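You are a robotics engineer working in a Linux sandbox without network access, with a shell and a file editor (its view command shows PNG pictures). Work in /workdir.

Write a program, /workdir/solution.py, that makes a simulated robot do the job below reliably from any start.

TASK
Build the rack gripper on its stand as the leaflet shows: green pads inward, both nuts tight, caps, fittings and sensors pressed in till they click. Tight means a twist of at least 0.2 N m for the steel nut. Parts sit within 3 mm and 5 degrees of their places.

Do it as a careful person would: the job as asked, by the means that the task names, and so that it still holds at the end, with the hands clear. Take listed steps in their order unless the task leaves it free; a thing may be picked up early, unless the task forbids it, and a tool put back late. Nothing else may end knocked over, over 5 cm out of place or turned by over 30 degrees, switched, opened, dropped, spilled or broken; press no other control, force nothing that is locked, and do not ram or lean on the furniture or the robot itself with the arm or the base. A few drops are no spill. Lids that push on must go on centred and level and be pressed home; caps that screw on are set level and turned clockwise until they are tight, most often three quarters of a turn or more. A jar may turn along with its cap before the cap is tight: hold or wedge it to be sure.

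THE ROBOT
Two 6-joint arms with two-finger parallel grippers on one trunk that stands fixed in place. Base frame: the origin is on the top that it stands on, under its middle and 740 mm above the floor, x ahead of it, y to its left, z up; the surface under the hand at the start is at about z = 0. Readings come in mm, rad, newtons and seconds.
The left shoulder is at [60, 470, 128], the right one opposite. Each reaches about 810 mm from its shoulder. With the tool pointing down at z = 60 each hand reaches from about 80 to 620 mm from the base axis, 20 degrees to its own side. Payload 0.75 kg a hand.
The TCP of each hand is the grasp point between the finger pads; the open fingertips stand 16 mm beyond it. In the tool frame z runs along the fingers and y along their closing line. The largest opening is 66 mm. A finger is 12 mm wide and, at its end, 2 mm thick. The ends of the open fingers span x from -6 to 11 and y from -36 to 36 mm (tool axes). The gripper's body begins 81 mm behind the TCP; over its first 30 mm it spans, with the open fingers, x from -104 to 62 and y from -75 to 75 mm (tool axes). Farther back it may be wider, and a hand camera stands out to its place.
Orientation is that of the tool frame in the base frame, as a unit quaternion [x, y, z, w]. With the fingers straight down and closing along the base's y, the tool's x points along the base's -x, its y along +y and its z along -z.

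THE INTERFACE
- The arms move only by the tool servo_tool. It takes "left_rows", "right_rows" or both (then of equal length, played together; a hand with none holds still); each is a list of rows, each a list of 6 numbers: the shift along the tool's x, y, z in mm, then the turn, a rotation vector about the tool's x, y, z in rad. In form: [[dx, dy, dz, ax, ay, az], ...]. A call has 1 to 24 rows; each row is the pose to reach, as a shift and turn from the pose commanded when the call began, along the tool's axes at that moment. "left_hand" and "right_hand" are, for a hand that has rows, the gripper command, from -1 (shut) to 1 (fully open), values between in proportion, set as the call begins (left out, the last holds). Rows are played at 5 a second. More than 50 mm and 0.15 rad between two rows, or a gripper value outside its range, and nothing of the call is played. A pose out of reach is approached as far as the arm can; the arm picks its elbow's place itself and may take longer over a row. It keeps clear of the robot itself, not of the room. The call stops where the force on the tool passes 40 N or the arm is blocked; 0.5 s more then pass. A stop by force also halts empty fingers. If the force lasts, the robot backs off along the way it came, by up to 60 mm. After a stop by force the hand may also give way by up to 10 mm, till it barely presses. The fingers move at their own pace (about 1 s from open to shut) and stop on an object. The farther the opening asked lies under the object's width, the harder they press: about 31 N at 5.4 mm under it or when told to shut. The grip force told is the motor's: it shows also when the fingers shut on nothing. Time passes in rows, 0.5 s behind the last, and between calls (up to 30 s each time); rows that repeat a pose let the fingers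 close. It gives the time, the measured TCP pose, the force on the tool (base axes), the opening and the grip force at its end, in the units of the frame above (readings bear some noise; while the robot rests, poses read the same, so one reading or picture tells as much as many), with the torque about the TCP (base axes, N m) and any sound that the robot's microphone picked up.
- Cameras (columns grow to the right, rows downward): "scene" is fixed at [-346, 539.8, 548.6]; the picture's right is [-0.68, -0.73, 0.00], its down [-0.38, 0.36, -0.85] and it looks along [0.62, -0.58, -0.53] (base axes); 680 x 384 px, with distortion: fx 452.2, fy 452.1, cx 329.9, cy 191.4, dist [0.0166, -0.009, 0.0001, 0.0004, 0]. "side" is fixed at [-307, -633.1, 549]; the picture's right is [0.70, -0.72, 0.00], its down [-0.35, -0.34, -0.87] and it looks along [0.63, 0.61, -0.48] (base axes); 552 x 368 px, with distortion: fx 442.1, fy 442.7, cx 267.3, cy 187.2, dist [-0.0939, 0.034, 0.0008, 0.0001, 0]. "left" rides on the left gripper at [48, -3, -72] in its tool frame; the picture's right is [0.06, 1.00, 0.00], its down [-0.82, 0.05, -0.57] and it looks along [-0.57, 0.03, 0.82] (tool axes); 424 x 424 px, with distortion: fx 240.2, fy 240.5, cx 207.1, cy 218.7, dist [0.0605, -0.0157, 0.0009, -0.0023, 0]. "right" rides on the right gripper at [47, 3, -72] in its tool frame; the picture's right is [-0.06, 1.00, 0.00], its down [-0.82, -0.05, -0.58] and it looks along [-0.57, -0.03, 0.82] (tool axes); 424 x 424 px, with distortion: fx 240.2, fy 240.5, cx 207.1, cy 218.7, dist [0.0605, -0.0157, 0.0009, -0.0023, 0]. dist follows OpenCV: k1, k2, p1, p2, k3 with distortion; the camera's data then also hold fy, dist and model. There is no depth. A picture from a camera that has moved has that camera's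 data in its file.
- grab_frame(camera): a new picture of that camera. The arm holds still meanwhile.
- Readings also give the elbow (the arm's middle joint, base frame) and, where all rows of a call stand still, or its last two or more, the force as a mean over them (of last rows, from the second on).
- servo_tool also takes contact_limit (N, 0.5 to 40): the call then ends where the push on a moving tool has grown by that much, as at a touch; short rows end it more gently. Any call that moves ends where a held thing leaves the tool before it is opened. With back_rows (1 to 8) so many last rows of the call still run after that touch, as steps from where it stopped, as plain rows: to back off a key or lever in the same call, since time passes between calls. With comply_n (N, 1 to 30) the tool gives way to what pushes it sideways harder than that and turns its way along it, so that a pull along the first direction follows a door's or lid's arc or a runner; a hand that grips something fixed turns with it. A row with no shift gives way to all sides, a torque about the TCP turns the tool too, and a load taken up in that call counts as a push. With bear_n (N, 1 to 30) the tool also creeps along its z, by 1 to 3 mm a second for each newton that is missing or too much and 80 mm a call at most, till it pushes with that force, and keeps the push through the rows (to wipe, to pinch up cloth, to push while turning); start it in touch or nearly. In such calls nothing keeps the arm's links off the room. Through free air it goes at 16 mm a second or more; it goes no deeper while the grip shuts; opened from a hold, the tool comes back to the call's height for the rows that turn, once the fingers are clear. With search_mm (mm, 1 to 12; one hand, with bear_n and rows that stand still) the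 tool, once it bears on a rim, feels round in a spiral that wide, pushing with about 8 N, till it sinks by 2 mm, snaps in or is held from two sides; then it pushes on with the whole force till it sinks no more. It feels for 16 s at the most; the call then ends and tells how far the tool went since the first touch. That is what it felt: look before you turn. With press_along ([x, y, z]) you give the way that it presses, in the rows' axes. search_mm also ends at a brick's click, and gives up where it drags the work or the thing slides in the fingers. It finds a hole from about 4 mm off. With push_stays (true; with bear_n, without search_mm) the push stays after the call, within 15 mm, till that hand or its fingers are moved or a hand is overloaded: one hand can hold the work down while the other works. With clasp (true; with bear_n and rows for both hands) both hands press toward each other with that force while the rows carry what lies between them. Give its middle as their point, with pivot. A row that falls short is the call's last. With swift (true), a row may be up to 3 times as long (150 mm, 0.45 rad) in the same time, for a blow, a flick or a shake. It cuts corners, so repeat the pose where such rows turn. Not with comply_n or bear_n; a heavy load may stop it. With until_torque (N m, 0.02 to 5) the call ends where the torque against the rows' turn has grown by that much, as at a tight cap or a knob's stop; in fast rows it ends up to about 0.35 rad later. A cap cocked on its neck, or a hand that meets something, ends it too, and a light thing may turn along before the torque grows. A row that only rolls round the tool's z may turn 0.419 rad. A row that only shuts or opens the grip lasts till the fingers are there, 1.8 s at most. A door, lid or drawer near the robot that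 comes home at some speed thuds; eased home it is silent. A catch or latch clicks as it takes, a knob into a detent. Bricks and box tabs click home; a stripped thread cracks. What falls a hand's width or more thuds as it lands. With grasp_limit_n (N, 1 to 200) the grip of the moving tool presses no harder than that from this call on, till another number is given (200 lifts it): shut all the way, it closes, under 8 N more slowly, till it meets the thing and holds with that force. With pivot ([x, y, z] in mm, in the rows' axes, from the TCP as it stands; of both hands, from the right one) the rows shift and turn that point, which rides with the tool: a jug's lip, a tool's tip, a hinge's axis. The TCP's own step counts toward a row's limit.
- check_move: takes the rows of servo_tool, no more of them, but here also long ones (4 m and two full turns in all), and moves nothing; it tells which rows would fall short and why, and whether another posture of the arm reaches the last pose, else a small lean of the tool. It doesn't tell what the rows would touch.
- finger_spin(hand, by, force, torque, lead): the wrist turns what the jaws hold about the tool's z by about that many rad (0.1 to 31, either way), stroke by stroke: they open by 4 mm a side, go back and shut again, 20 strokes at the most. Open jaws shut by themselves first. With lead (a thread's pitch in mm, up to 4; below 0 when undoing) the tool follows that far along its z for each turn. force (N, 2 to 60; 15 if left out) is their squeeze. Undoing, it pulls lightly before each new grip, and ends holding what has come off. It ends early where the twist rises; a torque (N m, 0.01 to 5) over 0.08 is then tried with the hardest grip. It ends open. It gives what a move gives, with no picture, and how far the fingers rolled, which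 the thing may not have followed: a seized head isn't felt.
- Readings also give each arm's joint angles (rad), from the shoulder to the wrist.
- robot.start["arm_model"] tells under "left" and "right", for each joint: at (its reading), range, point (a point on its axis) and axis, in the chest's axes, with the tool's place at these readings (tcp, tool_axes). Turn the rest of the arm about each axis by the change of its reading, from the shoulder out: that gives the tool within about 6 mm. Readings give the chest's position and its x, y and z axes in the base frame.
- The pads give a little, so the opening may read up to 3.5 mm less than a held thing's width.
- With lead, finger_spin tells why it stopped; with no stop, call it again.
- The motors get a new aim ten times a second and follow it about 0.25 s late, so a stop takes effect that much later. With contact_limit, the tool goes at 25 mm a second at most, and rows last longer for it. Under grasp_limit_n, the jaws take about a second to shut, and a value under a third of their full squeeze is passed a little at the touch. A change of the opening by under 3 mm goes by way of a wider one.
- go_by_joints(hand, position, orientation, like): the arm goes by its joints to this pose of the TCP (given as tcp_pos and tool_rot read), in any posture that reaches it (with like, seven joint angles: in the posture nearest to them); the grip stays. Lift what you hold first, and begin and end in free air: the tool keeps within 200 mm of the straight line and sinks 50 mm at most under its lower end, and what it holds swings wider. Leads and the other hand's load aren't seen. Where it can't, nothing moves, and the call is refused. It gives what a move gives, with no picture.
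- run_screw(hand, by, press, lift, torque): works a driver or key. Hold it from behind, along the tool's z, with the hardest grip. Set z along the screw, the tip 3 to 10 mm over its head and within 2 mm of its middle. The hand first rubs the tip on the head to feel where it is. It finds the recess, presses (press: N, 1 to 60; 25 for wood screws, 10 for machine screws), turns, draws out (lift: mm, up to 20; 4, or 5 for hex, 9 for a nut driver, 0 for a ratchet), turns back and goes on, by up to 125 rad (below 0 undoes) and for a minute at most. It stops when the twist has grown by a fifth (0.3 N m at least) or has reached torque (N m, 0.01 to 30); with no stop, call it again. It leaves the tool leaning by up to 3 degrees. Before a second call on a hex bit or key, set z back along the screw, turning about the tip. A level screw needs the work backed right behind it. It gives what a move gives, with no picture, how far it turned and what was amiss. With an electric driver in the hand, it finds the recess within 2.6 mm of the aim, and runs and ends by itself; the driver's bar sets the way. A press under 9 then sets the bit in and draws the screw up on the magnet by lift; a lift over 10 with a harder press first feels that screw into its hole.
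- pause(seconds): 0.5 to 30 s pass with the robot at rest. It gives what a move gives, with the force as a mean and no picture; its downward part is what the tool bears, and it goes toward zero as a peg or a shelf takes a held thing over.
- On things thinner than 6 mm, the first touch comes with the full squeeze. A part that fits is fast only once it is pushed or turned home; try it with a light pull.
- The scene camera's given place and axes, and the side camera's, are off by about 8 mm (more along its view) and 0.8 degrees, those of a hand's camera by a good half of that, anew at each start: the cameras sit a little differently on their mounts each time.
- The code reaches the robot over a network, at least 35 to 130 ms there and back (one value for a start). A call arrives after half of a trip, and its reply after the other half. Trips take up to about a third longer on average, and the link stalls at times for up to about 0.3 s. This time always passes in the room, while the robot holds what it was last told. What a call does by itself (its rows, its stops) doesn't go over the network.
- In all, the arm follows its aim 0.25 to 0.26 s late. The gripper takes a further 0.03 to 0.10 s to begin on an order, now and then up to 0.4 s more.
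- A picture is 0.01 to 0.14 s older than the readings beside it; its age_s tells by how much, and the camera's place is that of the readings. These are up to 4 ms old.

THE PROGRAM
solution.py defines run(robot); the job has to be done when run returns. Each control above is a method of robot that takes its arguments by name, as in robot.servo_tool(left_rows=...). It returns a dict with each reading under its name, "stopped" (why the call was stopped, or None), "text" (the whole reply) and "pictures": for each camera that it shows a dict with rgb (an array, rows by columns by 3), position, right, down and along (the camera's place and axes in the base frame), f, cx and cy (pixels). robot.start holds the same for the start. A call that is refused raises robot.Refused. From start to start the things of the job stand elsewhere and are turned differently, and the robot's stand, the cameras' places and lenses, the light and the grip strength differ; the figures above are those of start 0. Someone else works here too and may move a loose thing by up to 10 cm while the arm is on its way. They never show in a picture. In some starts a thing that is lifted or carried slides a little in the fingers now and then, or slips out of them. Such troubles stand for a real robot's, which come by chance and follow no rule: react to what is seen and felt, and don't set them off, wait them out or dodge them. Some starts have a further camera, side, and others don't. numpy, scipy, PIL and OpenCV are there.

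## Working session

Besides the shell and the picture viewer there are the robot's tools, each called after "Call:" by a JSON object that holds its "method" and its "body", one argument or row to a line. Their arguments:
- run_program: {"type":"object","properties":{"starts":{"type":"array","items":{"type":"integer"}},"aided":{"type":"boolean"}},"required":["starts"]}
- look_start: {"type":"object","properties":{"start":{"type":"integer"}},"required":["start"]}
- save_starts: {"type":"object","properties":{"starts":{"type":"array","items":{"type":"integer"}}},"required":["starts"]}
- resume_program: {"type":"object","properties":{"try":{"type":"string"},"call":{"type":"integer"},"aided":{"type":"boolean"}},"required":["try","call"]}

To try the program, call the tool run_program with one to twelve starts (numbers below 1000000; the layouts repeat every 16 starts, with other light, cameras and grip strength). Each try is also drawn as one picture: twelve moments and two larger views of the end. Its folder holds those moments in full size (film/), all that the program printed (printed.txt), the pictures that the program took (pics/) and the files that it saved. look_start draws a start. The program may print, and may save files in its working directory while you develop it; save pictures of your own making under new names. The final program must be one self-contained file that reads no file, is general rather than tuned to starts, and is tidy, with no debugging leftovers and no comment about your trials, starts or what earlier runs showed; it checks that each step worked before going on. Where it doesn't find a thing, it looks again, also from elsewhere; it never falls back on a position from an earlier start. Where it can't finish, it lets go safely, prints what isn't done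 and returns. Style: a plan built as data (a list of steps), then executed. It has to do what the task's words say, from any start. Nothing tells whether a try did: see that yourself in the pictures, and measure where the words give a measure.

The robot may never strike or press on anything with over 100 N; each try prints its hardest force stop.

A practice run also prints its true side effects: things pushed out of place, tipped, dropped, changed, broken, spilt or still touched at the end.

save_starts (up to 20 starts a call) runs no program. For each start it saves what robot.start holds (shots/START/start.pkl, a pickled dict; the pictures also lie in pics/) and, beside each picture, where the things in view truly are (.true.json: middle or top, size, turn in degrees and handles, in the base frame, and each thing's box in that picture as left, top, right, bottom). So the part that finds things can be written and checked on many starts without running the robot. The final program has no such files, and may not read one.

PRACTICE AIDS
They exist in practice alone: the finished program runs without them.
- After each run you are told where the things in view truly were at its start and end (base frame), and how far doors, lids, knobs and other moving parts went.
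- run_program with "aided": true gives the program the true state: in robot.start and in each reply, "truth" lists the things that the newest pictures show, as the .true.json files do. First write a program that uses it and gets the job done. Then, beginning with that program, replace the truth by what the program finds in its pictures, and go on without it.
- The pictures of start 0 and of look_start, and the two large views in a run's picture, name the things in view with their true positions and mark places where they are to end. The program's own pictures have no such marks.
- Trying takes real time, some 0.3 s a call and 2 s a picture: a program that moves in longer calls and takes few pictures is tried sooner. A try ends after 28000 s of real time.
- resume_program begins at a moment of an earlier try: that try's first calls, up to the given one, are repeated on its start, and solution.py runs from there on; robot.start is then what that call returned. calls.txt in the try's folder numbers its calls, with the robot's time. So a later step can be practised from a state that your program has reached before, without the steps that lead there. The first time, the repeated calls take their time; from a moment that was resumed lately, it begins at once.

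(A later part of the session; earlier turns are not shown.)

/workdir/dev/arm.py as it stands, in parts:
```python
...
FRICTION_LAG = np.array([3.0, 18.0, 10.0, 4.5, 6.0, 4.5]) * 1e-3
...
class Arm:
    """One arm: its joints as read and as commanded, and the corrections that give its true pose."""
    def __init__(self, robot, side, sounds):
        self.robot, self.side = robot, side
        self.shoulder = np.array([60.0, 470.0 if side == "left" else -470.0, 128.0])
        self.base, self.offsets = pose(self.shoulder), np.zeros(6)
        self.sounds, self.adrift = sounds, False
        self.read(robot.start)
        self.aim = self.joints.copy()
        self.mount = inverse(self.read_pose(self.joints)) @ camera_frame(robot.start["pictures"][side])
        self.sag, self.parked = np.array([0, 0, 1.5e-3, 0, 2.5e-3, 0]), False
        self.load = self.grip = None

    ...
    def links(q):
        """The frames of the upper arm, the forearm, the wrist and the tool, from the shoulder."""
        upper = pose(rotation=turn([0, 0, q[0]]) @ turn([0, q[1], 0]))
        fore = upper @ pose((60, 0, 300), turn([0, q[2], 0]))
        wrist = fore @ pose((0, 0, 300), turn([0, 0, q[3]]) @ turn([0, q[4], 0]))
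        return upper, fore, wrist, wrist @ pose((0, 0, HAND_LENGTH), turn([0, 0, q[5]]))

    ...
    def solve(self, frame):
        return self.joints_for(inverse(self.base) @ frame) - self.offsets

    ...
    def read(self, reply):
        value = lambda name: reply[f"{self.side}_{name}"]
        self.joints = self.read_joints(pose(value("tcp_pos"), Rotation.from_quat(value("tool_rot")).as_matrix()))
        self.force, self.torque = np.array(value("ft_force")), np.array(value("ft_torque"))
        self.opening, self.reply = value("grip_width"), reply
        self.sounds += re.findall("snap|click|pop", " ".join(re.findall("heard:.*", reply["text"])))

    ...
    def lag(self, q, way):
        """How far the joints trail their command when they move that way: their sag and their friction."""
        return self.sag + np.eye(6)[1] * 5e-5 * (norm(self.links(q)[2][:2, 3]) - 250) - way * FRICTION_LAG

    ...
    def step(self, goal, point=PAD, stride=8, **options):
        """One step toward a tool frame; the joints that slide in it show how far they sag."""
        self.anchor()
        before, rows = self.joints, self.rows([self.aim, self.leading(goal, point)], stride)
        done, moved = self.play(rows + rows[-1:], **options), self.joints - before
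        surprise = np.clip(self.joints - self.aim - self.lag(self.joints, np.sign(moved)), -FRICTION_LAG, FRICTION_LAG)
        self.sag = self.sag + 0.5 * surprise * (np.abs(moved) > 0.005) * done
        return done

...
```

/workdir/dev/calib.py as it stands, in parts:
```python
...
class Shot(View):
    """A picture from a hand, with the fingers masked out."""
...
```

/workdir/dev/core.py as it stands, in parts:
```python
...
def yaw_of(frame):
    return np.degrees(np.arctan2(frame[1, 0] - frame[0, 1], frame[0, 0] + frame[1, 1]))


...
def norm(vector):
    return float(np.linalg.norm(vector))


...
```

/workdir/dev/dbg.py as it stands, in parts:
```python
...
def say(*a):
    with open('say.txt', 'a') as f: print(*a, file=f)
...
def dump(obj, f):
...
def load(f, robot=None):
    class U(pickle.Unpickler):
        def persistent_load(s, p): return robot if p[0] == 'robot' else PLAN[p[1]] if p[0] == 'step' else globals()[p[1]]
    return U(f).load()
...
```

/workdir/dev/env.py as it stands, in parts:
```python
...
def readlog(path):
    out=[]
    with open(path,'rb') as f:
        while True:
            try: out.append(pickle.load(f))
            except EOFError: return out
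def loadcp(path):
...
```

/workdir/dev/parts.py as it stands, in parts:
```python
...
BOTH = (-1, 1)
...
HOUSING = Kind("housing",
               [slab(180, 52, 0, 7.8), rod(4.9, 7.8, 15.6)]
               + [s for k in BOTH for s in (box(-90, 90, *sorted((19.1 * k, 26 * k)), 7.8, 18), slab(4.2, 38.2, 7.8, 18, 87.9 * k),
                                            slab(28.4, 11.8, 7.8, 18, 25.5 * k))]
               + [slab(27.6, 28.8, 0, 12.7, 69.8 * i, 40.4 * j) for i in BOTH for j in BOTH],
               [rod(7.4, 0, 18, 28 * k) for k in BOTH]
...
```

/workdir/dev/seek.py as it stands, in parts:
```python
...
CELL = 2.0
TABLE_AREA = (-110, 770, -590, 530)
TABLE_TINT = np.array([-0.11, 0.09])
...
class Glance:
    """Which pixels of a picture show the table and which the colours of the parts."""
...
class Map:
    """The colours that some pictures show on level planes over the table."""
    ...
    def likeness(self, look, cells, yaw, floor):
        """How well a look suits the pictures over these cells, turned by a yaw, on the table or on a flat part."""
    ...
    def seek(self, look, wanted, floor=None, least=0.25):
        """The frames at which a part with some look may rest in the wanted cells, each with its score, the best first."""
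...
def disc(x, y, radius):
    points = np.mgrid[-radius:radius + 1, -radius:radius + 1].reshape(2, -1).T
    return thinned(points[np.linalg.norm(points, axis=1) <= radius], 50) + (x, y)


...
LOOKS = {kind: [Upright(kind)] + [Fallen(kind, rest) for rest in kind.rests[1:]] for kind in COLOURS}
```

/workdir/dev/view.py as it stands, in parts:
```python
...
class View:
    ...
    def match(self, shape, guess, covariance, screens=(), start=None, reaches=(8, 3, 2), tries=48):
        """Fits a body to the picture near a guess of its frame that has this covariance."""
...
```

View /workdir/runs/029_start138/film.png

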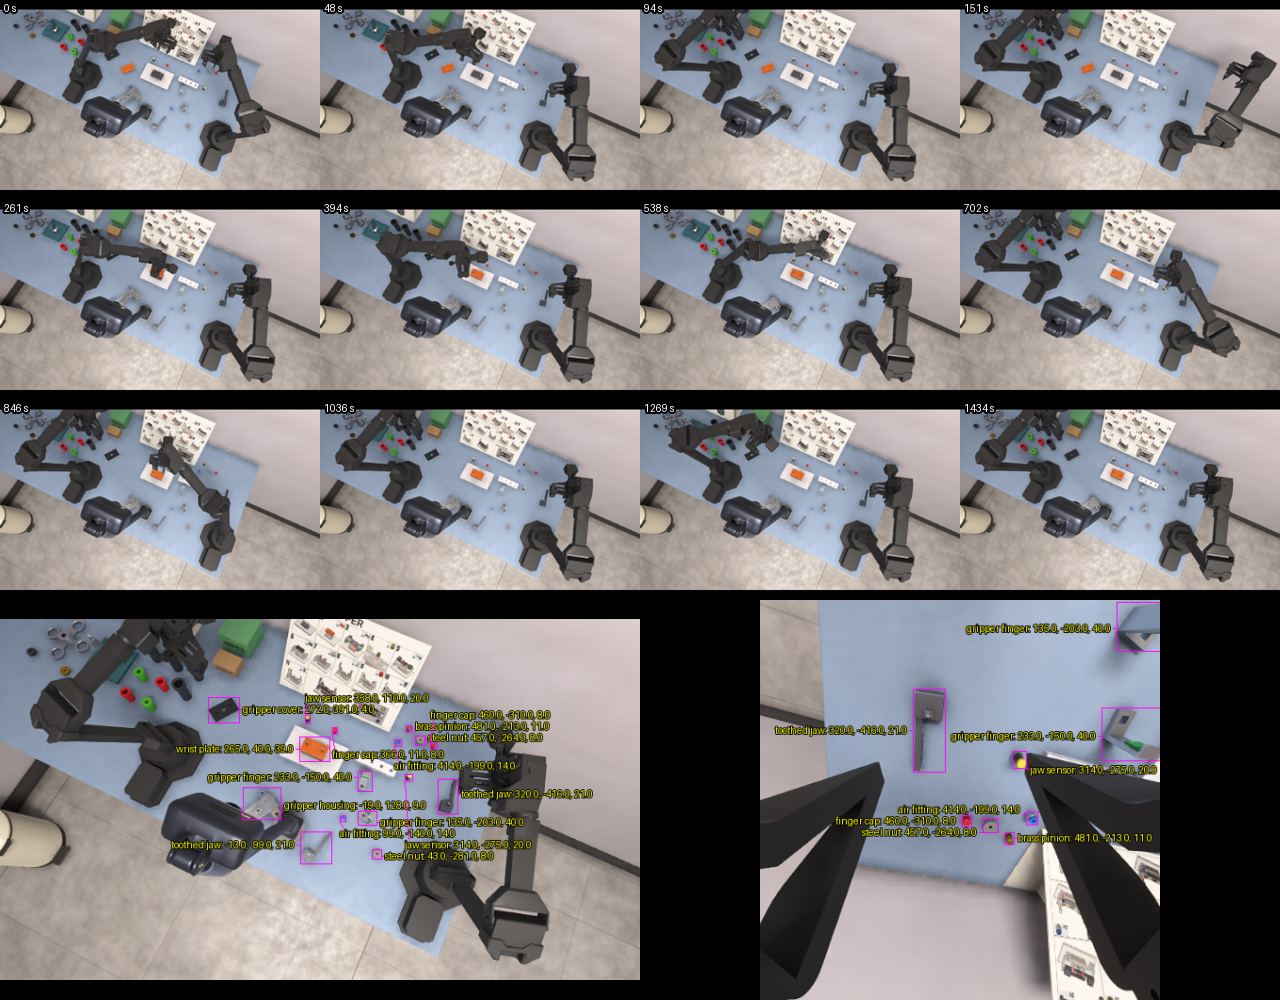

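```bash
cd /workdir; sed -n '/TROUBLE the housing is not/,/again/p' runs/029_start138/say.txt | grep -E "rows|see" | cut -c1-100 | head -14; python3 dev/sv.py 029_start135 342 346 $(sed -n '/way True left 2.49/,$p' runs/029_start135/say.txt | grep -E "see jaw" | awk '{print $1}' | uniq | sed -n '3,4p'); cp v/o.png v/a.png;  sed -n '/way True left 2.49/,$p' runs/029_start135/say.txt | grep -E "see jaw|open 0|pick" | head -8
```

```text
 230 l rows 15 open 66  pad [ 60.6 153.2 260.8] lag [-13  -3   7  14  -3  -9] F [-0.8 -3.   1. ] w 6
 235 l rows 14 open 66  pad [ 49.9 183.6 258.7] lag [-18  -4   6  16  -7 -13] F [-1.8 -7.1  5.4] w 6
   237 see stand 0.72 n195 [ 0.7 -0.7  0.4] [-0.1 -0.1  0.1]
 240 l rows 14 open 66  pad [ 16.4 187.4 260.2] lag [-17  -4   7  16  -2 -17] F [-0.3 -3.4  2.1] w 6
   242 see stand 0.51 n265 [ 1.3  0.  -0.2] [-0.1 -0.1  0. ]
 245 l rows 14 open 66  pad [  1.5 158.6 260.6] lag [-14  -2   2  13   0 -12] F [-0.5 -4.2  4.6] w 6
   247 see stand 0.63 n274 [-0.3  0.2 -1.2] [ 0.2  0.  -0.1]
 250 l rows 11 open 66  pad [233.2  46.4 251.1] lag [-5 21 -3  3  3 -5] F [  7.1 -17.2   8.6] w 66.0
   252 see stand 0.80 n329 [-0.2  0.2 -0.2] [-0. -0. -0.]
 255 l rows 21 open 66  pad [283.   60.9 254. ] lag [ -1   9 -10   4   8  -5] F [ 5.1 -9.9  7.2] w 6
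   257 see stand 0.84 n302 [-1.1 -0.2  0.6] [-0.1  0.1  0. ]
 260 l rows 15 open 66  pad [285.9  33.5 186.6] lag [-1 14 -7  5  7 -1] F [  7.  -12.6   4.8] w 66.0
   262 see stand 0.75 n360 [ 0.4  0.7 -0.3] [ 0.2 -0.  -0. ]
 265 l rows 22 open 66  pad [253.5  60.1 190.4] lag [-1  5  8  4 -6  2] F [ 3.7 -6.5  1.3] w 66.0 
   374 see jaw 0.51 n288 [-0.1 -0.8 -2.6] [ 0.1 -0.3 -0.1]
   378 see jaw 0.45 n288 [-0.9  0.3 -1.1] [-0.   0.1 -0.1]
pick miss [0.83 5.48 0.14]
   387 see jaw 0.46 n296 [ 0.2  0.1 -0.8] [ 0.1 -0.   0.1]
 388 l rows 6 open 0  pad [194.7   1.3  13.5] lag [-2 11  4 -2 -7  2] F [-1.4  0.3  2.6] w 36.6 
   391 see jaw held 0.54 n271 [0.1 0.2 2. ] [0.4 0.5 0.1]
   391 see jaw held 0.54 n271 [0.1 0.2 2. ] [0.4 0.5 0.1]
   391 see jaw held wide 0.54 n276 [0.  0.4 0.8] [ 0.6 -0.7 -0.2]
```

View /workdir/v/a.png

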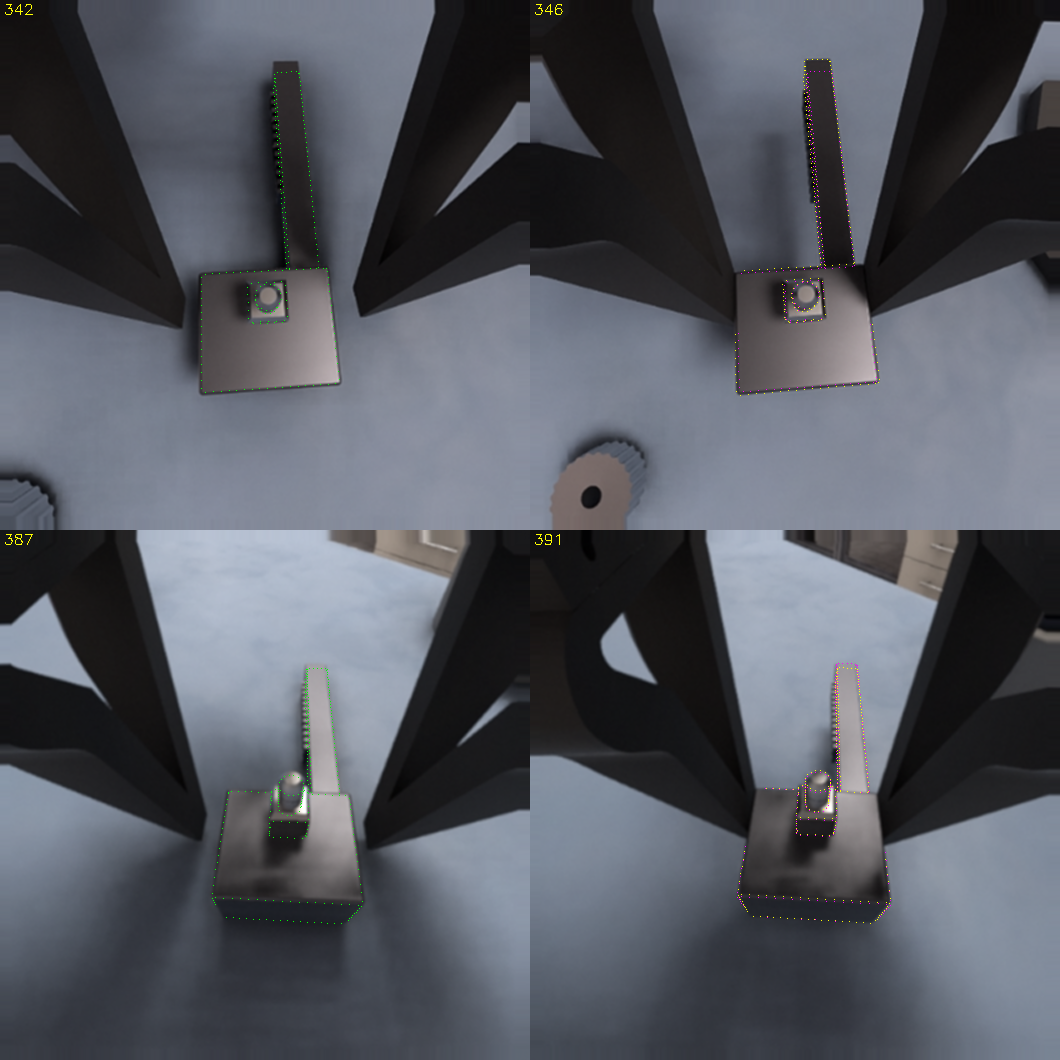

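```bash
cd /workdir; sed -n '/way True left 2.49/,$p' runs/029_start135/say.txt | grep -E "^ 3(7[5-9]|8[0-9]) " | cut -c1-130; cat > dev/st1.py <<'EOF'
import re,glob,sys,collections,numpy as np
np.set_printoptions(precision=1,suppress=True,linewidth=200)
D=collections.defaultdict(list); M=[]
for f in sorted(sum((glob.glob(f'/workdir/runs/{r}*/say.txt') for r in sys.argv[1:]),[])):
    L=open(f).read().split('\n')
    for i,l in enumerate(L):
        if l.startswith('pick miss'):
            m=[float(x) for x in re.findall(r'[\d.]+',l[9:])]; M.append(m)
            S=[re.match(r' +(\d+) see (.*) held( wide)? ([\d.]+) n(\d+) \[(.*?)\] \[(.*?)\]',x) for x in L[i:i+12]]; S=[s for s in S if s]
            if S:
                S=[s for s in S if s[1]==S[0][1]]; n=S[0]; w=S[-1]
                z=lambda s: float(s[6].split()[2])
                D[n[2]].append((m[1],z(n),z(w),float(w[4])-float(n[4])))
M=np.array(M); print('pick miss pct',np.percentile(M,[50,90,97,100],axis=0).T.tolist(),len(M))
for k,v in D.items():
    v=np.array(v); print(k,len(v),'narrow z',np.percentile(v[:,1],[0,10,50,90,100]),'wide z',np.percentile(v[:,2],[0,10,50,90,100]),'gain',np.percentile(v[:,3]*100,[50,90,100]), 'z where gain>.04', v[v[:,3]>.04,2])
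EOF
python3 dev/st1.py 027 029
```

```text
 375 l rows 7   pad [194.4   4.3  44.6] lag [-1  8 -5 -1 11  0] F [-0.2 -2.5  4.7] w 53.0 
 376 l rows 3   pad [193.4   3.   41.1] lag [-1 35 -3  2 10  1] F [ 1.6 -9.   0.3] w 53.0 
 379 l rows 2   pad [194.5   3.1  39.5] lag [-1 40  1  3  7  0] F [  3.3 -12.5  -1. ] w 53.0 
 380 l rows 2   pad [194.5   1.9  31.9] lag [-1 40  1  1  5  0] F [  3.5 -14.2  -1.4] w 53.0 
 381 l rows 6   pad [195.2   2.8  17.4] lag [ 0  1  6 -2 -1  3] F [ 0.6 -2.5  4.4] w 53.0 
 382 l rows 2   pad [194.5   3.   14.8] lag [-1  6  6  6  3 -4] F [-0.5  4.7  2.5] w 53.0 
 383 l rows 2   pad [194.    3.2  13.6] lag [-1  8  7  4  7 -6] F [-3.2 12.4  1. ] w 53.0 
 384 l rows 2   pad [194.9   1.   13.5] lag [-2  9  5 -1  4 -4] F [-0.9  5.5  1.9] w 53.0 
 385 l rows 2   pad [194.9   1.2  13.4] lag [-2 10  4 -1 -8  3] F [-0.2  1.7  2. ] w 53.0 
 388 l rows 6 open 0  pad [194.7   1.3  13.5] lag [-2 11  4 -2 -7  2] F [-1.4  0.3  2.6] w 36.6 
 389 l rows 7   pad [194.6   0.9  37.8] lag [-2 53  8  3  0  1] F [-0.1 -0.2 -7.6] w 36.6 
pick miss pct [[0.675, 1.26, 1.4418, 4.99], [0.45999999999999996, 1.1720000000000004, 3.0854000000000004, 7.72], [0.36, 0.6, 0.7627000000000002, 1.57]] 198
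wrist plate 23 narrow z [-0.1  0.   0.1  0.4  0.6] wide z [-0.1  0.   0.1  0.4  0.6] gain [0. 0. 0.] z where gain>.04 []
housing 22 narrow z [-0.3 -0.1  0.2  0.5  1.3] wide z [-0.3  0.1  0.2  0.7  1.3] gain [ 0.  32.5 52. ] z where gain>.04 [ 0.7 -0.3  0.2]
pinion 22 narrow z [-1.2 -0.6  0.3  1.2  2.1] wide z [-6.1 -1.1  0.5  1.7  4. ] gain [ 1.  2. 30.] z where gain>.04 [-6.1]
jaw 49 narrow z [-2.7 -0.3  0.1  0.7  2.1] wide z [-12.1  -1.4   0.1   3.2   5.6] gain [ 0.   3.2 26. ] z where gain>.04 [-12.1   4.4   5.    3.9   5.6]
cover 8 narrow z [-0.1 -0.   0.1  0.6  1.1] wide z [-0.1 -0.   0.1  0.6  1.1] gain [0. 0. 0.] z where gain>.04 []
nut 22 narrow z [-0.7 -0.7 -0.2  0.5  1. ] wide z [-1.3 -1.  -0.4  0.4  1.4] gain [0. 1. 1.] z where gain>.04 []
finger 15 narrow z [-0.9 -0.3  0.   0.4  0.6] wide z [-5.9 -3.   0.   0.4  0.6] gain [ 0.  7. 20.] z where gain>.04 [-4.8 -5.9]
cap 10 narrow z [-2.1 -1.6 -0.9  0.1  0.4] wide z [-2.1 -1.8 -1.   0.1  0.4] gain [0. 1. 1.] z where gain>.04 []
fitting 12 narrow z [-0.3 -0.2  0.3  1.1  1.9] wide z [-0.4 -0.3  0.4  1.2  2. ] gain [0. 1. 2.] z where gain>.04 []
sensor 8 narrow z [-0.1 -0.   0.5  1.   1.1] wide z [-0.1 -0.   0.5  1.3  1.3] gain [0. 1. 1.] z where gain>.04 []
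```

```bash
cd /workdir; cat > dev/st2.py <<'EOF'
exec(open('/workdir/dev/env.py').read())
L=readlog(glob.glob('/workdir/runs/'+sys.argv[1]+'*')[0]+'/log.pkl'); side=sys.argv[2]
for e in L:
    if e['tag']=='play' and e['side']==side and int(sys.argv[3])<=e['n']<=int(sys.argv[4]):
        d=e['q']-e['q0']; print(e['n'],len(e['rows']),'r',round(norm(Arm.links(e['q'])[2][:2,3])),'dq',np.round(d[:3]*1e3).astype(int),'lag',np.round((e['q']-e['aim'])*1e3).astype(int),list(e['options']),e['text'][:60])
EOF
python3 dev/st2.py 029_start135 left 225 400 | cut -c1-150 | tail -45
```

```text
227 8 r 364 dq [ 4 85 83] lag [ -6 -17  -8   8   7  -6] [] 
228 2 r 363 dq [ 6  8 12] lag [ -5 -19  -4  11   3 -14] [] 
231 2 r 363 dq [5 9 5] lag [ -1 -19  -3   5   1  -5] [] 
232 2 r 363 dq [-5 12  6] lag [  3 -20  -2  -1   0   1] [] 
233 2 r 364 dq [-4 15  6] lag [ -1 -18  -1   9   2  -4] [] 
234 2 r 363 dq [0 0 1] lag [ -7 -18   0  10   5 -13] [] 
237 6 r 363 dq [0 0 0] lag [ -6 -18   0  11   4 -10] [] 
238 7 r 366 dq [  3 -49 -41] lag [ -3  25  11   3 -10  -3] [] 
243 30 r 530 dq [  119   466 -1071] lag [1 5 0 3 9 2] [] 
246 4 r 530 dq [ 0  1 54] lag [  0   7 -16   3  15   1] [] 
247 3 r 530 dq [ 1  2 35] lag [  1   9 -10  -3  13   2] [] 
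250 2 r 530 dq [ 0  0 10] lag [ 2  8 -1  3  3 -2] [] 
251 2 r 529 dq [ 0 -1  4] lag [ 2  7 -3  2  5 -3] [] 
252 2 r 529 dq [-1  3 12] lag [ 1 10 -3  6  7 -3] [] 
253 2 r 529 dq [ 1 -2  5] lag [ 1  7 -1  3  6 -1] [] 
254 2 r 529 dq [ 0  2 -8] lag [  1 -11  18   1  -7   0] [] 
255 2 r 533 dq [  0  16 -19] lag [ 1 -5  7  5  3  1] [] 
256 2 r 532 dq [ 0  2 20] lag [ 1 -3  4  2 -1  2] [] 
257 2 r 532 dq [0 1 9] lag [ 0 -2 -2  7 10  2] [] 
258 2 r 532 dq [1 1 3] lag [  1  -2 -10   4  16   1] [] 
259 2 r 531 dq [ 0 -3 11] lag [ 1 -4 -9  3 11  3] [] 
260 2 r 530 dq [ 0 -5 11] lag [  2 -10  -8  -2   5   4] [] 
261 2 r 530 dq [ 0  0 -1] lag [  2 -14  -9  -4  -5   4] [] 
262 3 r 528 dq [ 1  9 62] lag [0 0 0 0 0 0] ['bear_n', 'press_along', 'search_mm'] the left tool went since the first touch: [-0.2, 1.1, -23.0]
263 3 r 528 dq [ 1  1 -2] lag [ 1  1 -2 -5  2  2] [] 
265 7 r 533 dq [  -1    2 -108] lag [  0  45  20   1 -12   1] [] 
271 26 r 211 dq [  602 -1161   916] lag [ 2  8 -1  1  3 -2] [] 
372 26 r 494 dq [-939 1002 -647] lag [-2  5 -2  4  6 -1] [] 
375 7 r 495 dq [ 1 44 76] lag [-1  8 -5 -1 11  0] [] 
376 3 r 493 dq [ 0  0 13] lag [-1 35 -3  2 10  1] [] 
379 2 r 492 dq [ 0 -2 12] lag [-1 40  1  3  7  0] [] 
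380 2 r 489 dq [ 0  0 26] lag [-1 40  1  1  5  0] [] 
381 6 r 491 dq [ 1 27  5] lag [ 0  1  6 -2 -1  3] [] 
382 2 r 492 dq [-1  5  0] lag [-1  6  6  6  3 -4] [] 
383 2 r 492 dq [0 2 1] lag [-1  8  7  4  7 -6] [] 
384 2 r 492 dq [-1  1 -2] lag [-2  9  5 -1  4 -4] [] 
385 2 r 492 dq [ 0  1 -2] lag [-2 10  4 -1 -8  3] [] 
388 6 r 492 dq [0 1 0] lag [-2 11  4 -2 -7  2] [] 
389 7 r 496 dq [  0 -21 -50] lag [-2 53  8  3  0  1] [] 
394 17 r 489 dq [ 11 -38  22] lag [ 1  1  4 -1  6 -1] [] 
397 4 r 491 dq [ 1 30 18] lag [ 1  1  9 -4  0  0] [] 
398 2 r 492 dq [ 0 14 -1] lag [ 3  4  8 -3  6  1] [] 
399 2 r 492 dq [-2  2  7] lag [ 1  6 -2  4  9  1] [] 
400 2 r 492 dq [-1  5  2] lag [-1  7 -2  1  7 -1] [] 
```

```bash
cd /workdir; cat > dev/st3.py <<'EOF'
exec(open('/workdir/dev/env.py').read())
out={}
for run in sorted(glob.glob('/workdir/runs/027*')+glob.glob('/workdir/runs/029*')):
    L=readlog(run+'/log.pkl')
    out[run[-12:]]=[{k:e[k] for k in ('side','q','aim','q0','aim0','rows','options','ok','n','opening')} for e in L if e['tag']=='play']
pickle.dump(out,open('/tmp/plays.pkl','wb'))
EOF
python3 dev/st3.py; cat > dev/st4.py <<'EOF'
exec(open('/workdir/dev/env.py').read())
P=pickle.load(open('/tmp/plays.pkl','rb'))
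for run,L in P.items():
  o=run
  for side in ('left','right'):
    for j in (1,2):
        X=[];Y=[]
        for e in L:
            if e['side']!=side or e['options'] or not e['ok'] or len(e['rows'])>8: continue
            d=e['q']-e['q0']
            if abs(d[j])<0.008: continue
            u,f,w,t=Arm.links(e['q']); az=np.array([np.cos(e['q'][0]),np.sin(e['q'][0])]); rw=w[:2,3]@az; re=f[:2,3]@az; rt=t[:2,3]@az
            x=(rw+0.3*(rt-rw)-400)/100 if j==1 else (rw+0.3*(rt-rw)-re-250)/100; s=np.sign(d[j])
            X.append([1,x,-s,-s*x]); Y.append((e['q']-e['aim'])[j]*1e3)
        X=np.array(X);Y=np.array(Y)
        if len(X)<15: continue
        c=np.linalg.solve(X.T@X+np.diag([0,.3,0,1]),X.T@Y); r=Y-X@c
        o+=f' | {side[0]}{j} {c[0]:3.0f} {c[1]:4.1f} {c[2]:3.0f} {c[3]:4.1f} mad {np.median(np.abs(r))*1.48:.1f}'
  print(o)
EOF
python3 dev/st4.py
```

```text
027_start113 | l1  15  9.7  16  1.5 mad 4.7 | l2   5  2.1   8  0.9 mad 5.3 | r1  16  3.4  17  0.9 mad 6.1 | r2   6 -0.1   8 -1.6 mad 6.3
027_start114 | l1  15  9.8  17  4.0 mad 5.3 | l2   6 -0.8   7  0.4 mad 5.1 | r1  16  7.1  18  3.0 mad 7.0 | r2   3  2.8   8  4.1 mad 5.7
027_start115
027_start116 | l1  16  3.5  20  6.0 mad 11.1 | l2   4  4.8   8 -1.4 mad 4.5 | r1  17  7.5  17  3.1 mad 4.6 | r2  -1 -13.3   8 -3.2 mad 19.1
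027_start117 | l1   4  6.6  18  2.5 mad 10.5 | l2   1 10.0   5  2.0 mad 4.8 | r1  14  6.3  17  1.6 mad 5.0 | r2  -6 -13.0   7 -1.9 mad 12.2
027_start118 | l1  13  5.2  18  1.3 mad 12.6 | l2   2 -2.0   7  0.6 mad 3.9 | r1  11  3.5  18  0.3 mad 5.5 | r2   2 -1.9   7  2.8 mad 2.9
027_start119 | l1  11  5.0  19  6.6 mad 11.6 | l2   7  2.6   8  0.5 mad 5.2 | r1  15  5.8  15  2.9 mad 6.7 | r2  -1 -0.7   8 -0.3 mad 15.4
027_start120 | l1  11  9.7  18  1.8 mad 7.9 | l2   5  0.1   7  1.5 mad 7.2 | r1  15  5.5  17  2.2 mad 4.9 | r2  -5 -8.3   7  0.1 mad 9.4
027_start121 | l1   5  5.0  20  1.6 mad 3.3 | l2   1 -1.7   9 -0.2 mad 4.4 | r1   9  4.8  18  2.3 mad 5.0 | r2   0 -7.3   7 -1.9 mad 3.8
027_start122 | l1  10  8.2  15  1.4 mad 3.2 | l2   1 -6.1   7 -2.1 mad 2.7 | r2  -1  1.4   7  0.6 mad 2.9
027_start123 | l1  11  4.2  17  1.7 mad 10.1 | l2   4  0.6   4  5.5 mad 4.9 | r1  16  6.2  15  3.0 mad 13.4 | r2   2 -8.9   6  2.1 mad 11.3
027_start124 | l1  10  8.1  15  0.3 mad 10.9 | l2   3  9.2   7  4.1 mad 6.4 | r1  16  4.5  18  2.3 mad 3.2 | r2   6  2.4   7  3.4 mad 8.5
029_start125 | l1   3  5.7  15  1.8 mad 4.2 | l2  -1 -6.7   7 -5.4 mad 8.1 | r1   8  4.3  17  1.7 mad 4.2 | r2   1 -7.0   8 -3.4 mad 4.8
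029_start126 | l1  13  9.2  18  2.8 mad 5.5 | l2   3  0.8   9 -0.4 mad 7.3 | r2  -1 -5.6   6 -0.4 mad 3.2
029_start127 | l1  -0  5.1  13  2.4 mad 4.4 | l2   4 -4.1   8 -2.2 mad 6.4 | r1  13  6.5  18  2.9 mad 5.8 | r2  -2 -14.1   7 -3.0 mad 4.6
029_start128 | l1   7  4.9  16  1.5 mad 3.9 | l2   1 -7.1   9 -3.4 mad 3.8 | r2   1 -4.2   8  2.1 mad 6.3
029_start129 | l1  11  8.0  16  2.3 mad 6.6 | l2   3  0.4   8  2.2 mad 4.6 | r2  -1 -6.7   7 -1.5 mad 4.4
029_start131 | l2   5  1.7   7  2.9 mad 5.0 | r1   6  1.1  16  2.0 mad 3.0 | r2  10  5.2   8  4.1 mad 4.3
029_start132 | l1   4  3.9  18  1.4 mad 2.8 | l2   3 -3.3   8 -3.7 mad 5.6 | r1  10  5.7  18  2.0 mad 3.6 | r2   1 -5.3   7 -1.6 mad 6.8
029_start133 | l1   5  4.1  16  0.6 mad 6.2 | l2  -1 -7.7   6 -1.1 mad 5.5 | r1  12  3.7  18  2.6 mad 3.1 | r2   0 -7.3   5  3.5 mad 2.8
029_start135 | l1   5 14.9  16  2.8 mad 6.2 | l2   5 -3.2   5  0.8 mad 5.4 | r1   5  3.7  15  0.3 mad 3.8 | r2   7  3.0   6 -2.3 mad 5.1
029_start136 | l1  11  7.5  17  1.6 mad 6.0 | l2   4 -4.7   7  0.2 mad 3.2 | r1  11  4.4  20  0.6 mad 4.3 | r2  -1 -13.0   4  2.9 mad 4.5
029_start137 | l1  12  3.2  20  2.7 mad 13.6 | l2   5 -2.1   8  0.3 mad 4.4 | r1  20  5.2  18  2.3 mad 2.3 | r2   6  0.4   8  0.4 mad 5.7
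029_start138 | l1  -1  3.9  14  2.3 mad 3.1 | l2   3  2.8   7  0.6 mad 2.1
```

```bash
cd /workdir; cat > dev/st5.py <<'EOF'
exec(open('/workdir/dev/env.py').read())
import matplotlib; matplotlib.use('Agg'); import matplotlib.pyplot as plt
EOF
python3 dev/st5.py 2>&1 | tail -1; cat > dev/st5.py <<'EOF'
exec(open('/workdir/dev/env.py').read())
P=pickle.load(open('/tmp/plays.pkl','rb'))
for run,side in (('029_start137','left'),('027_start116','right')):
    print(run); acc=[]
    for e in P[run]:
        if e['side']!=side: continue
        d=e['q']-e['q0']; lag=(e['q']-e['aim'])*1e3
        if len(e['rows'])>12 or 'bear_n' in e['options'] or not e['ok']:
            if acc: 
                a=np.array(acc); print('   r',round(a[0,6]),'centre',np.array([np.nanmedian(c) if np.isfinite(c).any() else np.nan for c in a[:,:6].T]).round(0),len(a))
            acc=[]
            if 'bear_n' in e['options'] or not e['ok']: print(e['n'],'RESET')
            continue
        acc.append(np.r_[np.where(np.abs(d)>0.004,lag+np.sign(d)*FRICTION_LAG*1e3,np.nan),norm(Arm.links(e['q'])[2][:2,3])])
EOF
python3 dev/st5.py 2>/dev/null | uniq | head -70
```

```text
ModuleNotFoundError: No module named 'matplotlib'
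029_start137
   r 431 centre [-5.  6.  0.  6.  1. -4.] 2
   r 429 centre [ 12.  -9.  11. -11.  -4.   5.] 4
   r 313 centre [-18.  14.  -9.  10.   6.  -8.] 3
   r 367 centre [-1. -0.  4. -6. -5.  2.] 8
   r 502 centre [ 0.  7.  2.  3. -0.  1.] 34
236 RESET
   r 514 centre [nan 31. 12. nan -9. nan] 2
   r 236 centre [-0. 16.  6. nan -2. -1.] 8
   r 505 centre [nan 28. 11. -5. -3.  3.] 13
281 RESET
   r 509 centre [nan 30.  4. nan  5. nan] 2
   r 514 centre [-0. 30.  1. -6. -5. -2.] 1
027_start116
   r 203 centre [ -9. -19.  14.   6.  -8.  -7.] 1
   r 430 centre [-4. -8. 16.  2. -8.  5.] 4
   r 204 centre [ -6. -21.   9.  10.   5.  -6.] 1
   r 471 centre [nan 17. -9.  2.  3.  1.] 11
   r 530 centre [ nan  20. -19.  -7.   9.   2.] 13
   r 280 centre [  1.  11.  -2. -11.  -1.   8.] 8
   r 550 centre [  2.  31. -18. -11.  11.   3.] 12
   r 304 centre [nan  9. -0. -4. -5.  5.] 10
   r 486 centre [nan 18. -7. -6.  5.  4.] 12
   r 219 centre [-1. 11.  3.  9. -5. -5.] 8
   r 560 centre [ nan  34. -20.  -8.   8.  -2.] 23
   r 557 centre [ nan  39. -14. -16.  14.  nan] 2
   r 554 centre [  0.  28. -14.  -5.   4.  nan] 8
   r 556 centre [ nan  nan -31.  nan  16.  nan] 2
   r 555 centre [ nan  nan -20. -10.   8.  -5.] 5
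   r 554 centre [ nan  nan -29. -15.  16.   9.] 2
   r 553 centre [ nan  27. -23.  -9.  10.  -4.] 7
   r 556 centre [ nan  40. -34.  nan  17.  nan] 2
   r 554 centre [  0.  nan -19.  -9.  14.  nan] 7
   r 552 centre [ nan  nan -27.  nan  14.  10.] 2
   r 554 centre [ nan  33. -28.  nan  14.  -2.] 5
   r 554 centre [ nan  nan -19.  nan   9.  nan] 2
   r 555 centre [  1.  nan -20. -11.  11.   1.] 8
540 RESET
   r 554 centre [ 1. 32. -1. -5.  0. -4.] 10
554 RESET
   r 554 centre [ nan  nan   1.  nan   4. -11.] 2
   r 145 centre [ 2.  7.  9. -0.  2.  4.] 8
   r 504 centre [nan 23.  9. -3. -2.  1.] 12
   r 505 centre [ 2. 24. 10.  2. -2.  3.] 8
   r 506 centre [nan 29.  6. nan  3. -8.] 2
   r 506 centre [nan 24.  5. nan  1. nan] 7
   r 506 centre [nan 27.  8. nan  4. nan] 2
   r 506 centre [nan nan 10. -2. -3. -3.] 7
   r 501 centre [nan 27.  9. nan -2. nan] 2
   r 503 centre [nan 20. 14. -0. -6. -6.] 5
   r 506 centre [nan 29.  3. nan  3. nan] 2
   r 506 centre [nan 28.  8.  1. -0. nan] 8
   r 502 centre [ nan  20.  22.  nan -13.  nan] 2
   r 504 centre [nan 24.  3. -2. -0.  5.] 5
   r 505 centre [nan 29.  8. nan -2. nan] 2
   r 505 centre [nan 20. 10. nan -4. nan] 6
681 RESET
   r 506 centre [-7. 25.  9. -6. -3. -6.] 11
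696 RESET
   r 504 centre [ nan  24.  10.  nan   1. -11.] 2
   r 530 centre [ 2. 23.  9. -3. -3. -2.] 8
718 RESET
   r 426 centre [-0.  2. 18. -2. -6.  2.] 4
   r 200 centre [ 2. -7. 12.  9.  9.  3.] 1
   r 337 centre [-2. 20.  9.  0. -1. -1.] 8
   r 521 centre [-2. 29.  6. -3.  2. -1.] 25
```

```bash
cd /workdir; cat > dev/st4.py <<'EOF'
exec(open('/workdir/dev/env.py').read())
P=pickle.load(open('/tmp/plays.pkl','rb'))
def feats(q,j):
    u,f,w,t=Arm.links(q); az=np.array([np.cos(q[0]),np.sin(q[0])]); rw=w[:2,3]@az; re=f[:2,3]@az; rt=t[:2,3]@az
    return {1:[rw/100,re/100,(rt-rw)/100],2:[(rw-re)/100,(rt-rw)/100],4:[(rt-rw)/100]}.get(j,[])
for j in range(6):
  X=[];Y=[];G=[]
  for run,L in P.items():
    for side in ('left','right'):
        ok=False
        for e in L:
            if e['side']!=side: continue
            if 'bear_n' in e['options'] or not e['ok']: ok=True; continue
            if not ok or e['options'] or len(e['rows'])>8: continue
            d=e['q']-e['q0']
            if abs(d[j])<0.008 or abs(d[j])>0.3: continue
            x=[1]+feats(e['q'],j); s=np.sign(d[j])
            X.append(x+[-s*v for v in x[:2]]); Y.append((e['q']-e['aim'])[j]*1e3); G.append(run+side)
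  X=np.array(X);Y=np.array(Y);G=np.array(G); w=np.ones(len(Y))
  for _ in range(5):
      c=np.linalg.lstsq(X*w[:,None],Y*w,rcond=None)[0]; r=Y-X@c; w=1/np.sqrt(1+(r/5)**2)
  m=np.array([np.median(r[G==g]) for g in sorted(set(G)) if (G==g).sum()>10])
  print(j,len(Y),c,'mad',round(1.48*np.median(np.abs(r)),1),'per-arm offsets sd',m.std().round(1),m.min().round(1),m.max().round(1))
EOF
python3 dev/st4.py
```

```text
numpy/_core/_methods.py:222: RuntimeWarning: Degrees of freedom <= 0 for slice
  ret = _var(a, axis=axis, dtype=dtype, out=out, ddof=ddof,
numpy/_core/_methods.py:180: RuntimeWarning: invalid value encountered in divide
  arrmean = um.true_divide(arrmean, div, out=arrmean,
numpy/_core/_methods.py:214: RuntimeWarning: invalid value encountered in scalar divide
  ret = ret.dtype.type(ret / rcount)
Traceback (most recent call last):
  File "/workdir/dev/st4.py", line 23, in <module>
    print(j,len(Y),c,'mad',round(1.48*np.median(np.abs(r)),1),'per-arm offsets sd',m.std().round(1),m.min().round(1),m.max().round(1))
                                                                                                    ~~~~~^^
ValueError: zero-size array to reduction operation minimum which has no identity
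```

```bash
cd /workdir; sed -i 's/(G==g).sum()>10\])/(G==g).sum()>6]+[0])/' dev/st4.py; python3 dev/st4.py
```

```text
0 54 [-0.37  0.63] mad 2.7 per-arm offsets sd 0.0 0 0
1 687 [12.04 -0.45  7.51  0.49  8.35  2.41] mad 3.7 per-arm offsets sd 1.4 -2.5 3.4
2 1315 [-10.52   6.03   0.49  -0.15   2.68] mad 5.4 per-arm offsets sd 1.4 -2.4 3.1
3 396 [-0.41  0.72] mad 2.9 per-arm offsets sd 1.3 -2.0 3.2
4 1633 [ 0.18  2.3   3.63 -0.42] mad 4.8 per-arm offsets sd 1.2 -2.6 3.3
5 458 [-0.4   1.81] mad 3.8 per-arm offsets sd 1.2 -1.8 3.2
```

```bash
cd /workdir; python3 dev/sv.py 029_start138 226 232 237 242 247 -r 2>&1 | tail -1
```

```text
(no output)
```

View /workdir/v/o.png

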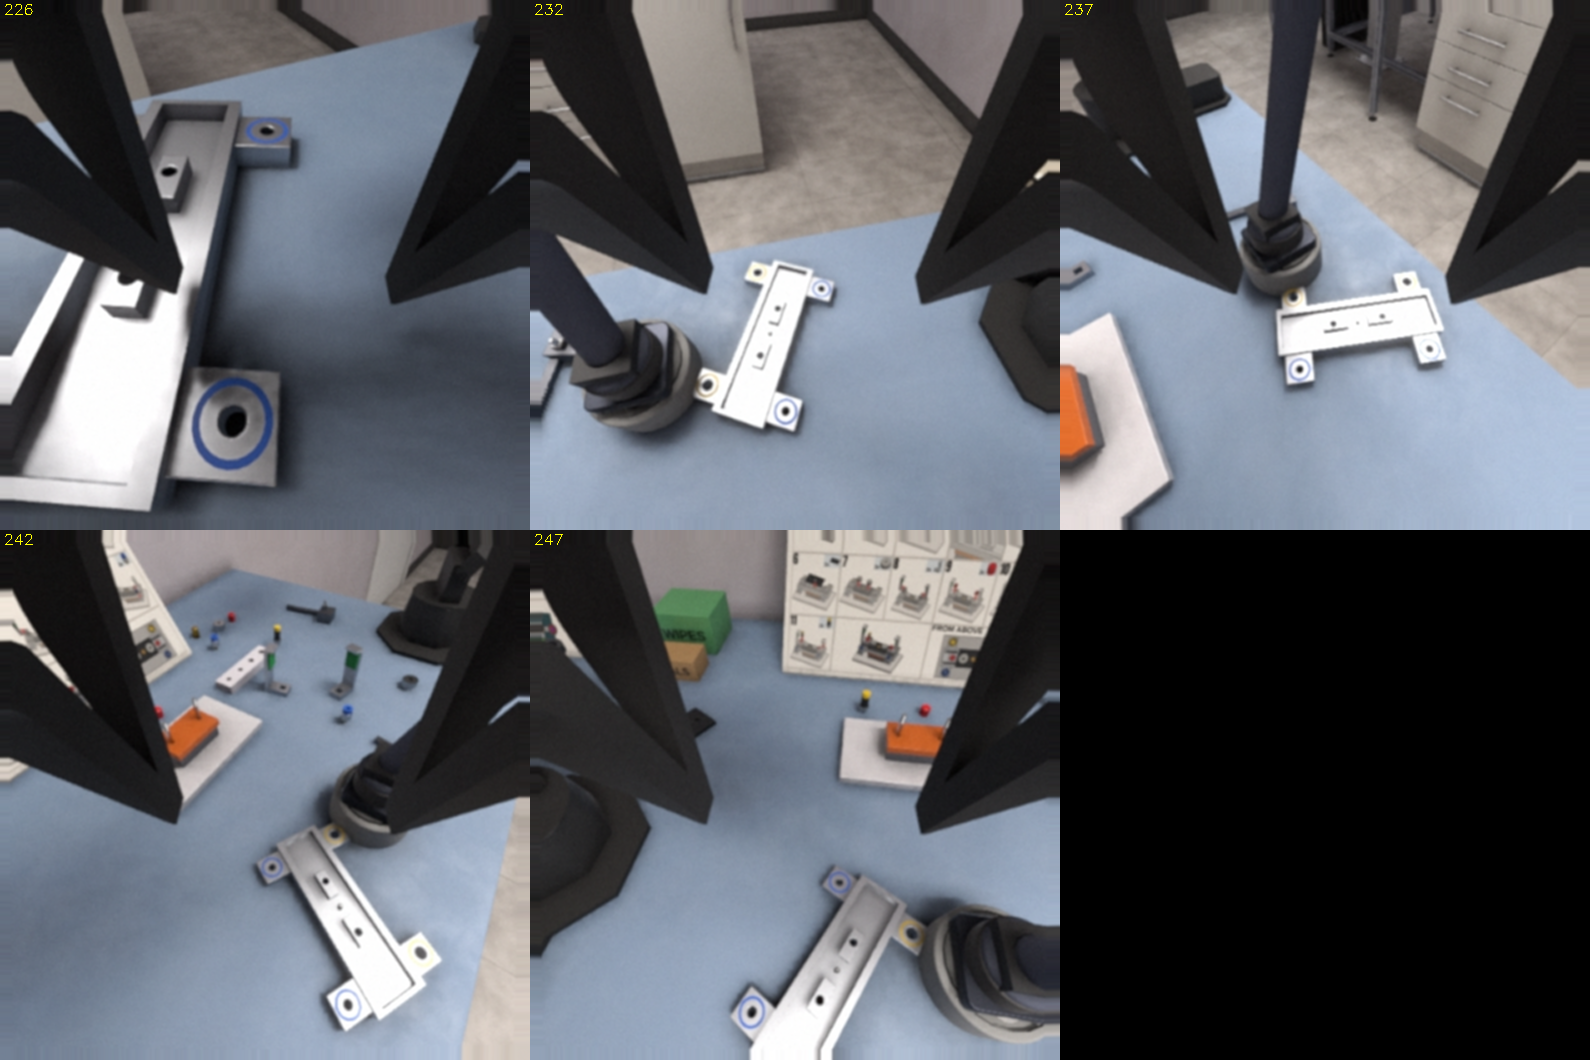

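```bash
cd /workdir/dev; python3 - <<'EOF'
s=open('arm.py').read()
s=s.replace("self.sounds, self.adrift = sounds, False","self.sounds, self.adrift = sounds, True")
s=s.replace("np.array([0, 0, 1.5e-3, 0, 2.5e-3, 0]), False","np.array([0, 10.5, 6, 0, 1, 0]) * 1e-3, False")
s=s.replace("return self.sag + np.eye(6)[1] * 5e-5 * (norm(self.links(q)[2][:2, 3]) - 250) - way * FRICTION_LAG","return self.sag + np.eye(6)[1] * 7.3e-5 * (60 * np.cos(q[1]) + 300 * np.sin(q[1])) - way * FRICTION_LAG")
s=s.replace("self.sag = self.sag + 0.5 * surprise","self.sag = self.sag + 0.3 * surprise")
open('arm.py','w').write(s)
s=open('seek.py').read()
s=s.replace("TABLE_AREA = (-110, 770, -590, 530)","TABLE_AREA = (-170, 770, -590, 530)")
open('seek.py','w').write(s)
s=open('env.py').read()
s+='''
def shots_of(run,b,ns):
    out=[]
    for e in readlog(glob.glob('/workdir/runs/'+run+'*')[0]+'/log.pkl'):
        if e['tag']=='pic' and e['n'] in ns:
            a=[a for a in b.arms if a.side==e['side']][0]; j,o=a.joints,a.opening; a.joints,a.opening=e['q'],e['opening']; out.append(Shot(a,e['pic'])); a.joints,a.opening=j,o
    return out
'''
open('env.py','w').write(s)
EOF
cat > /tmp/h.py <<'EOF'
exec(open('/workdir/dev/env.py').read())
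import copy
b=loadcp('029_start138/cp_227.pkl'); G=[Glance(s) for s in shots_of('029_start138',b,(232,237,242,247))]; m=Map(G)
look=LOOKS[HOUSING][0]
def groups(m,look,frame):
    col,row=np.round((frame[:2,3]-m.corner)/CELL).astype(int); out=[]
    for g in look.groups+[[('blue',13,disc(70*k,-42,12),1) for k in BOTH],[('blue',13,disc(70*k,42,12),1) for k in BOTH],[('yellow',13,disc(70*k,42,12),1) for k in BOTH],[('yellow',13,disc(70*k,-42,12),1) for k in BOTH]]:
        l=copy.copy(look); l.groups=[g]; out.append(m.likeness(l,np.array([row*m.size[0]+col]),yaw_of(frame),None)[0])
    return np.array(out)
f=m.seek(look,True,least=0.02)[:1]; print([(s,fr[:3,3],yaw_of(fr)) for s,fr in f]); print(groups(m,look,f[0][1]))
for run in sorted(glob.glob('/workdir/runs/029*')):
    b=loadcp(sorted(glob.glob(run+'/cp_*.pkl'),key=lambda p:int(p.split('_')[-1][:-4]))[1][14:]); m=Map(b.glances)
    print(run[-3:],groups(m,look,[p for p in b.loose if p.kind is HOUSING][0].frame))
EOF
python3 /tmp/h.py
```

```text
[(0.30192214250564575, array([298., 122.,   0.]), np.float64(-162.00000000000003))]
[0.54 0.56 1.   0.   0.   0.46 0.  ]
125 [0.8  0.92 1.   0.17 0.   0.65 0.  ]
126 [0.83 0.88 1.   0.1  0.   0.43 0.  ]
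127 [0.81 0.88 1.   0.15 0.   0.53 0.  ]
128 [0.85 0.88 1.   0.05 0.   0.49 0.  ]
129 [0.83 0.86 1.   0.2  0.   0.66 0.  ]
131 [0.8  0.92 1.   0.09 0.   0.52 0.  ]
132 [0.82 0.82 1.   0.08 0.   0.4  0.  ]
133 [0.81 0.95 1.   0.08 0.   0.85 0.  ]
135 [0.83 0.91 1.   0.13 0.   0.43 0.  ]
136 [0.84 0.88 1.   0.04 0.   0.45 0.  ]
137 [0.84 0.88 1.   0.03 0.   0.55 0.  ]
138 [0.87 0.82 0.64 0.02 0.   0.26 0.  ]
```

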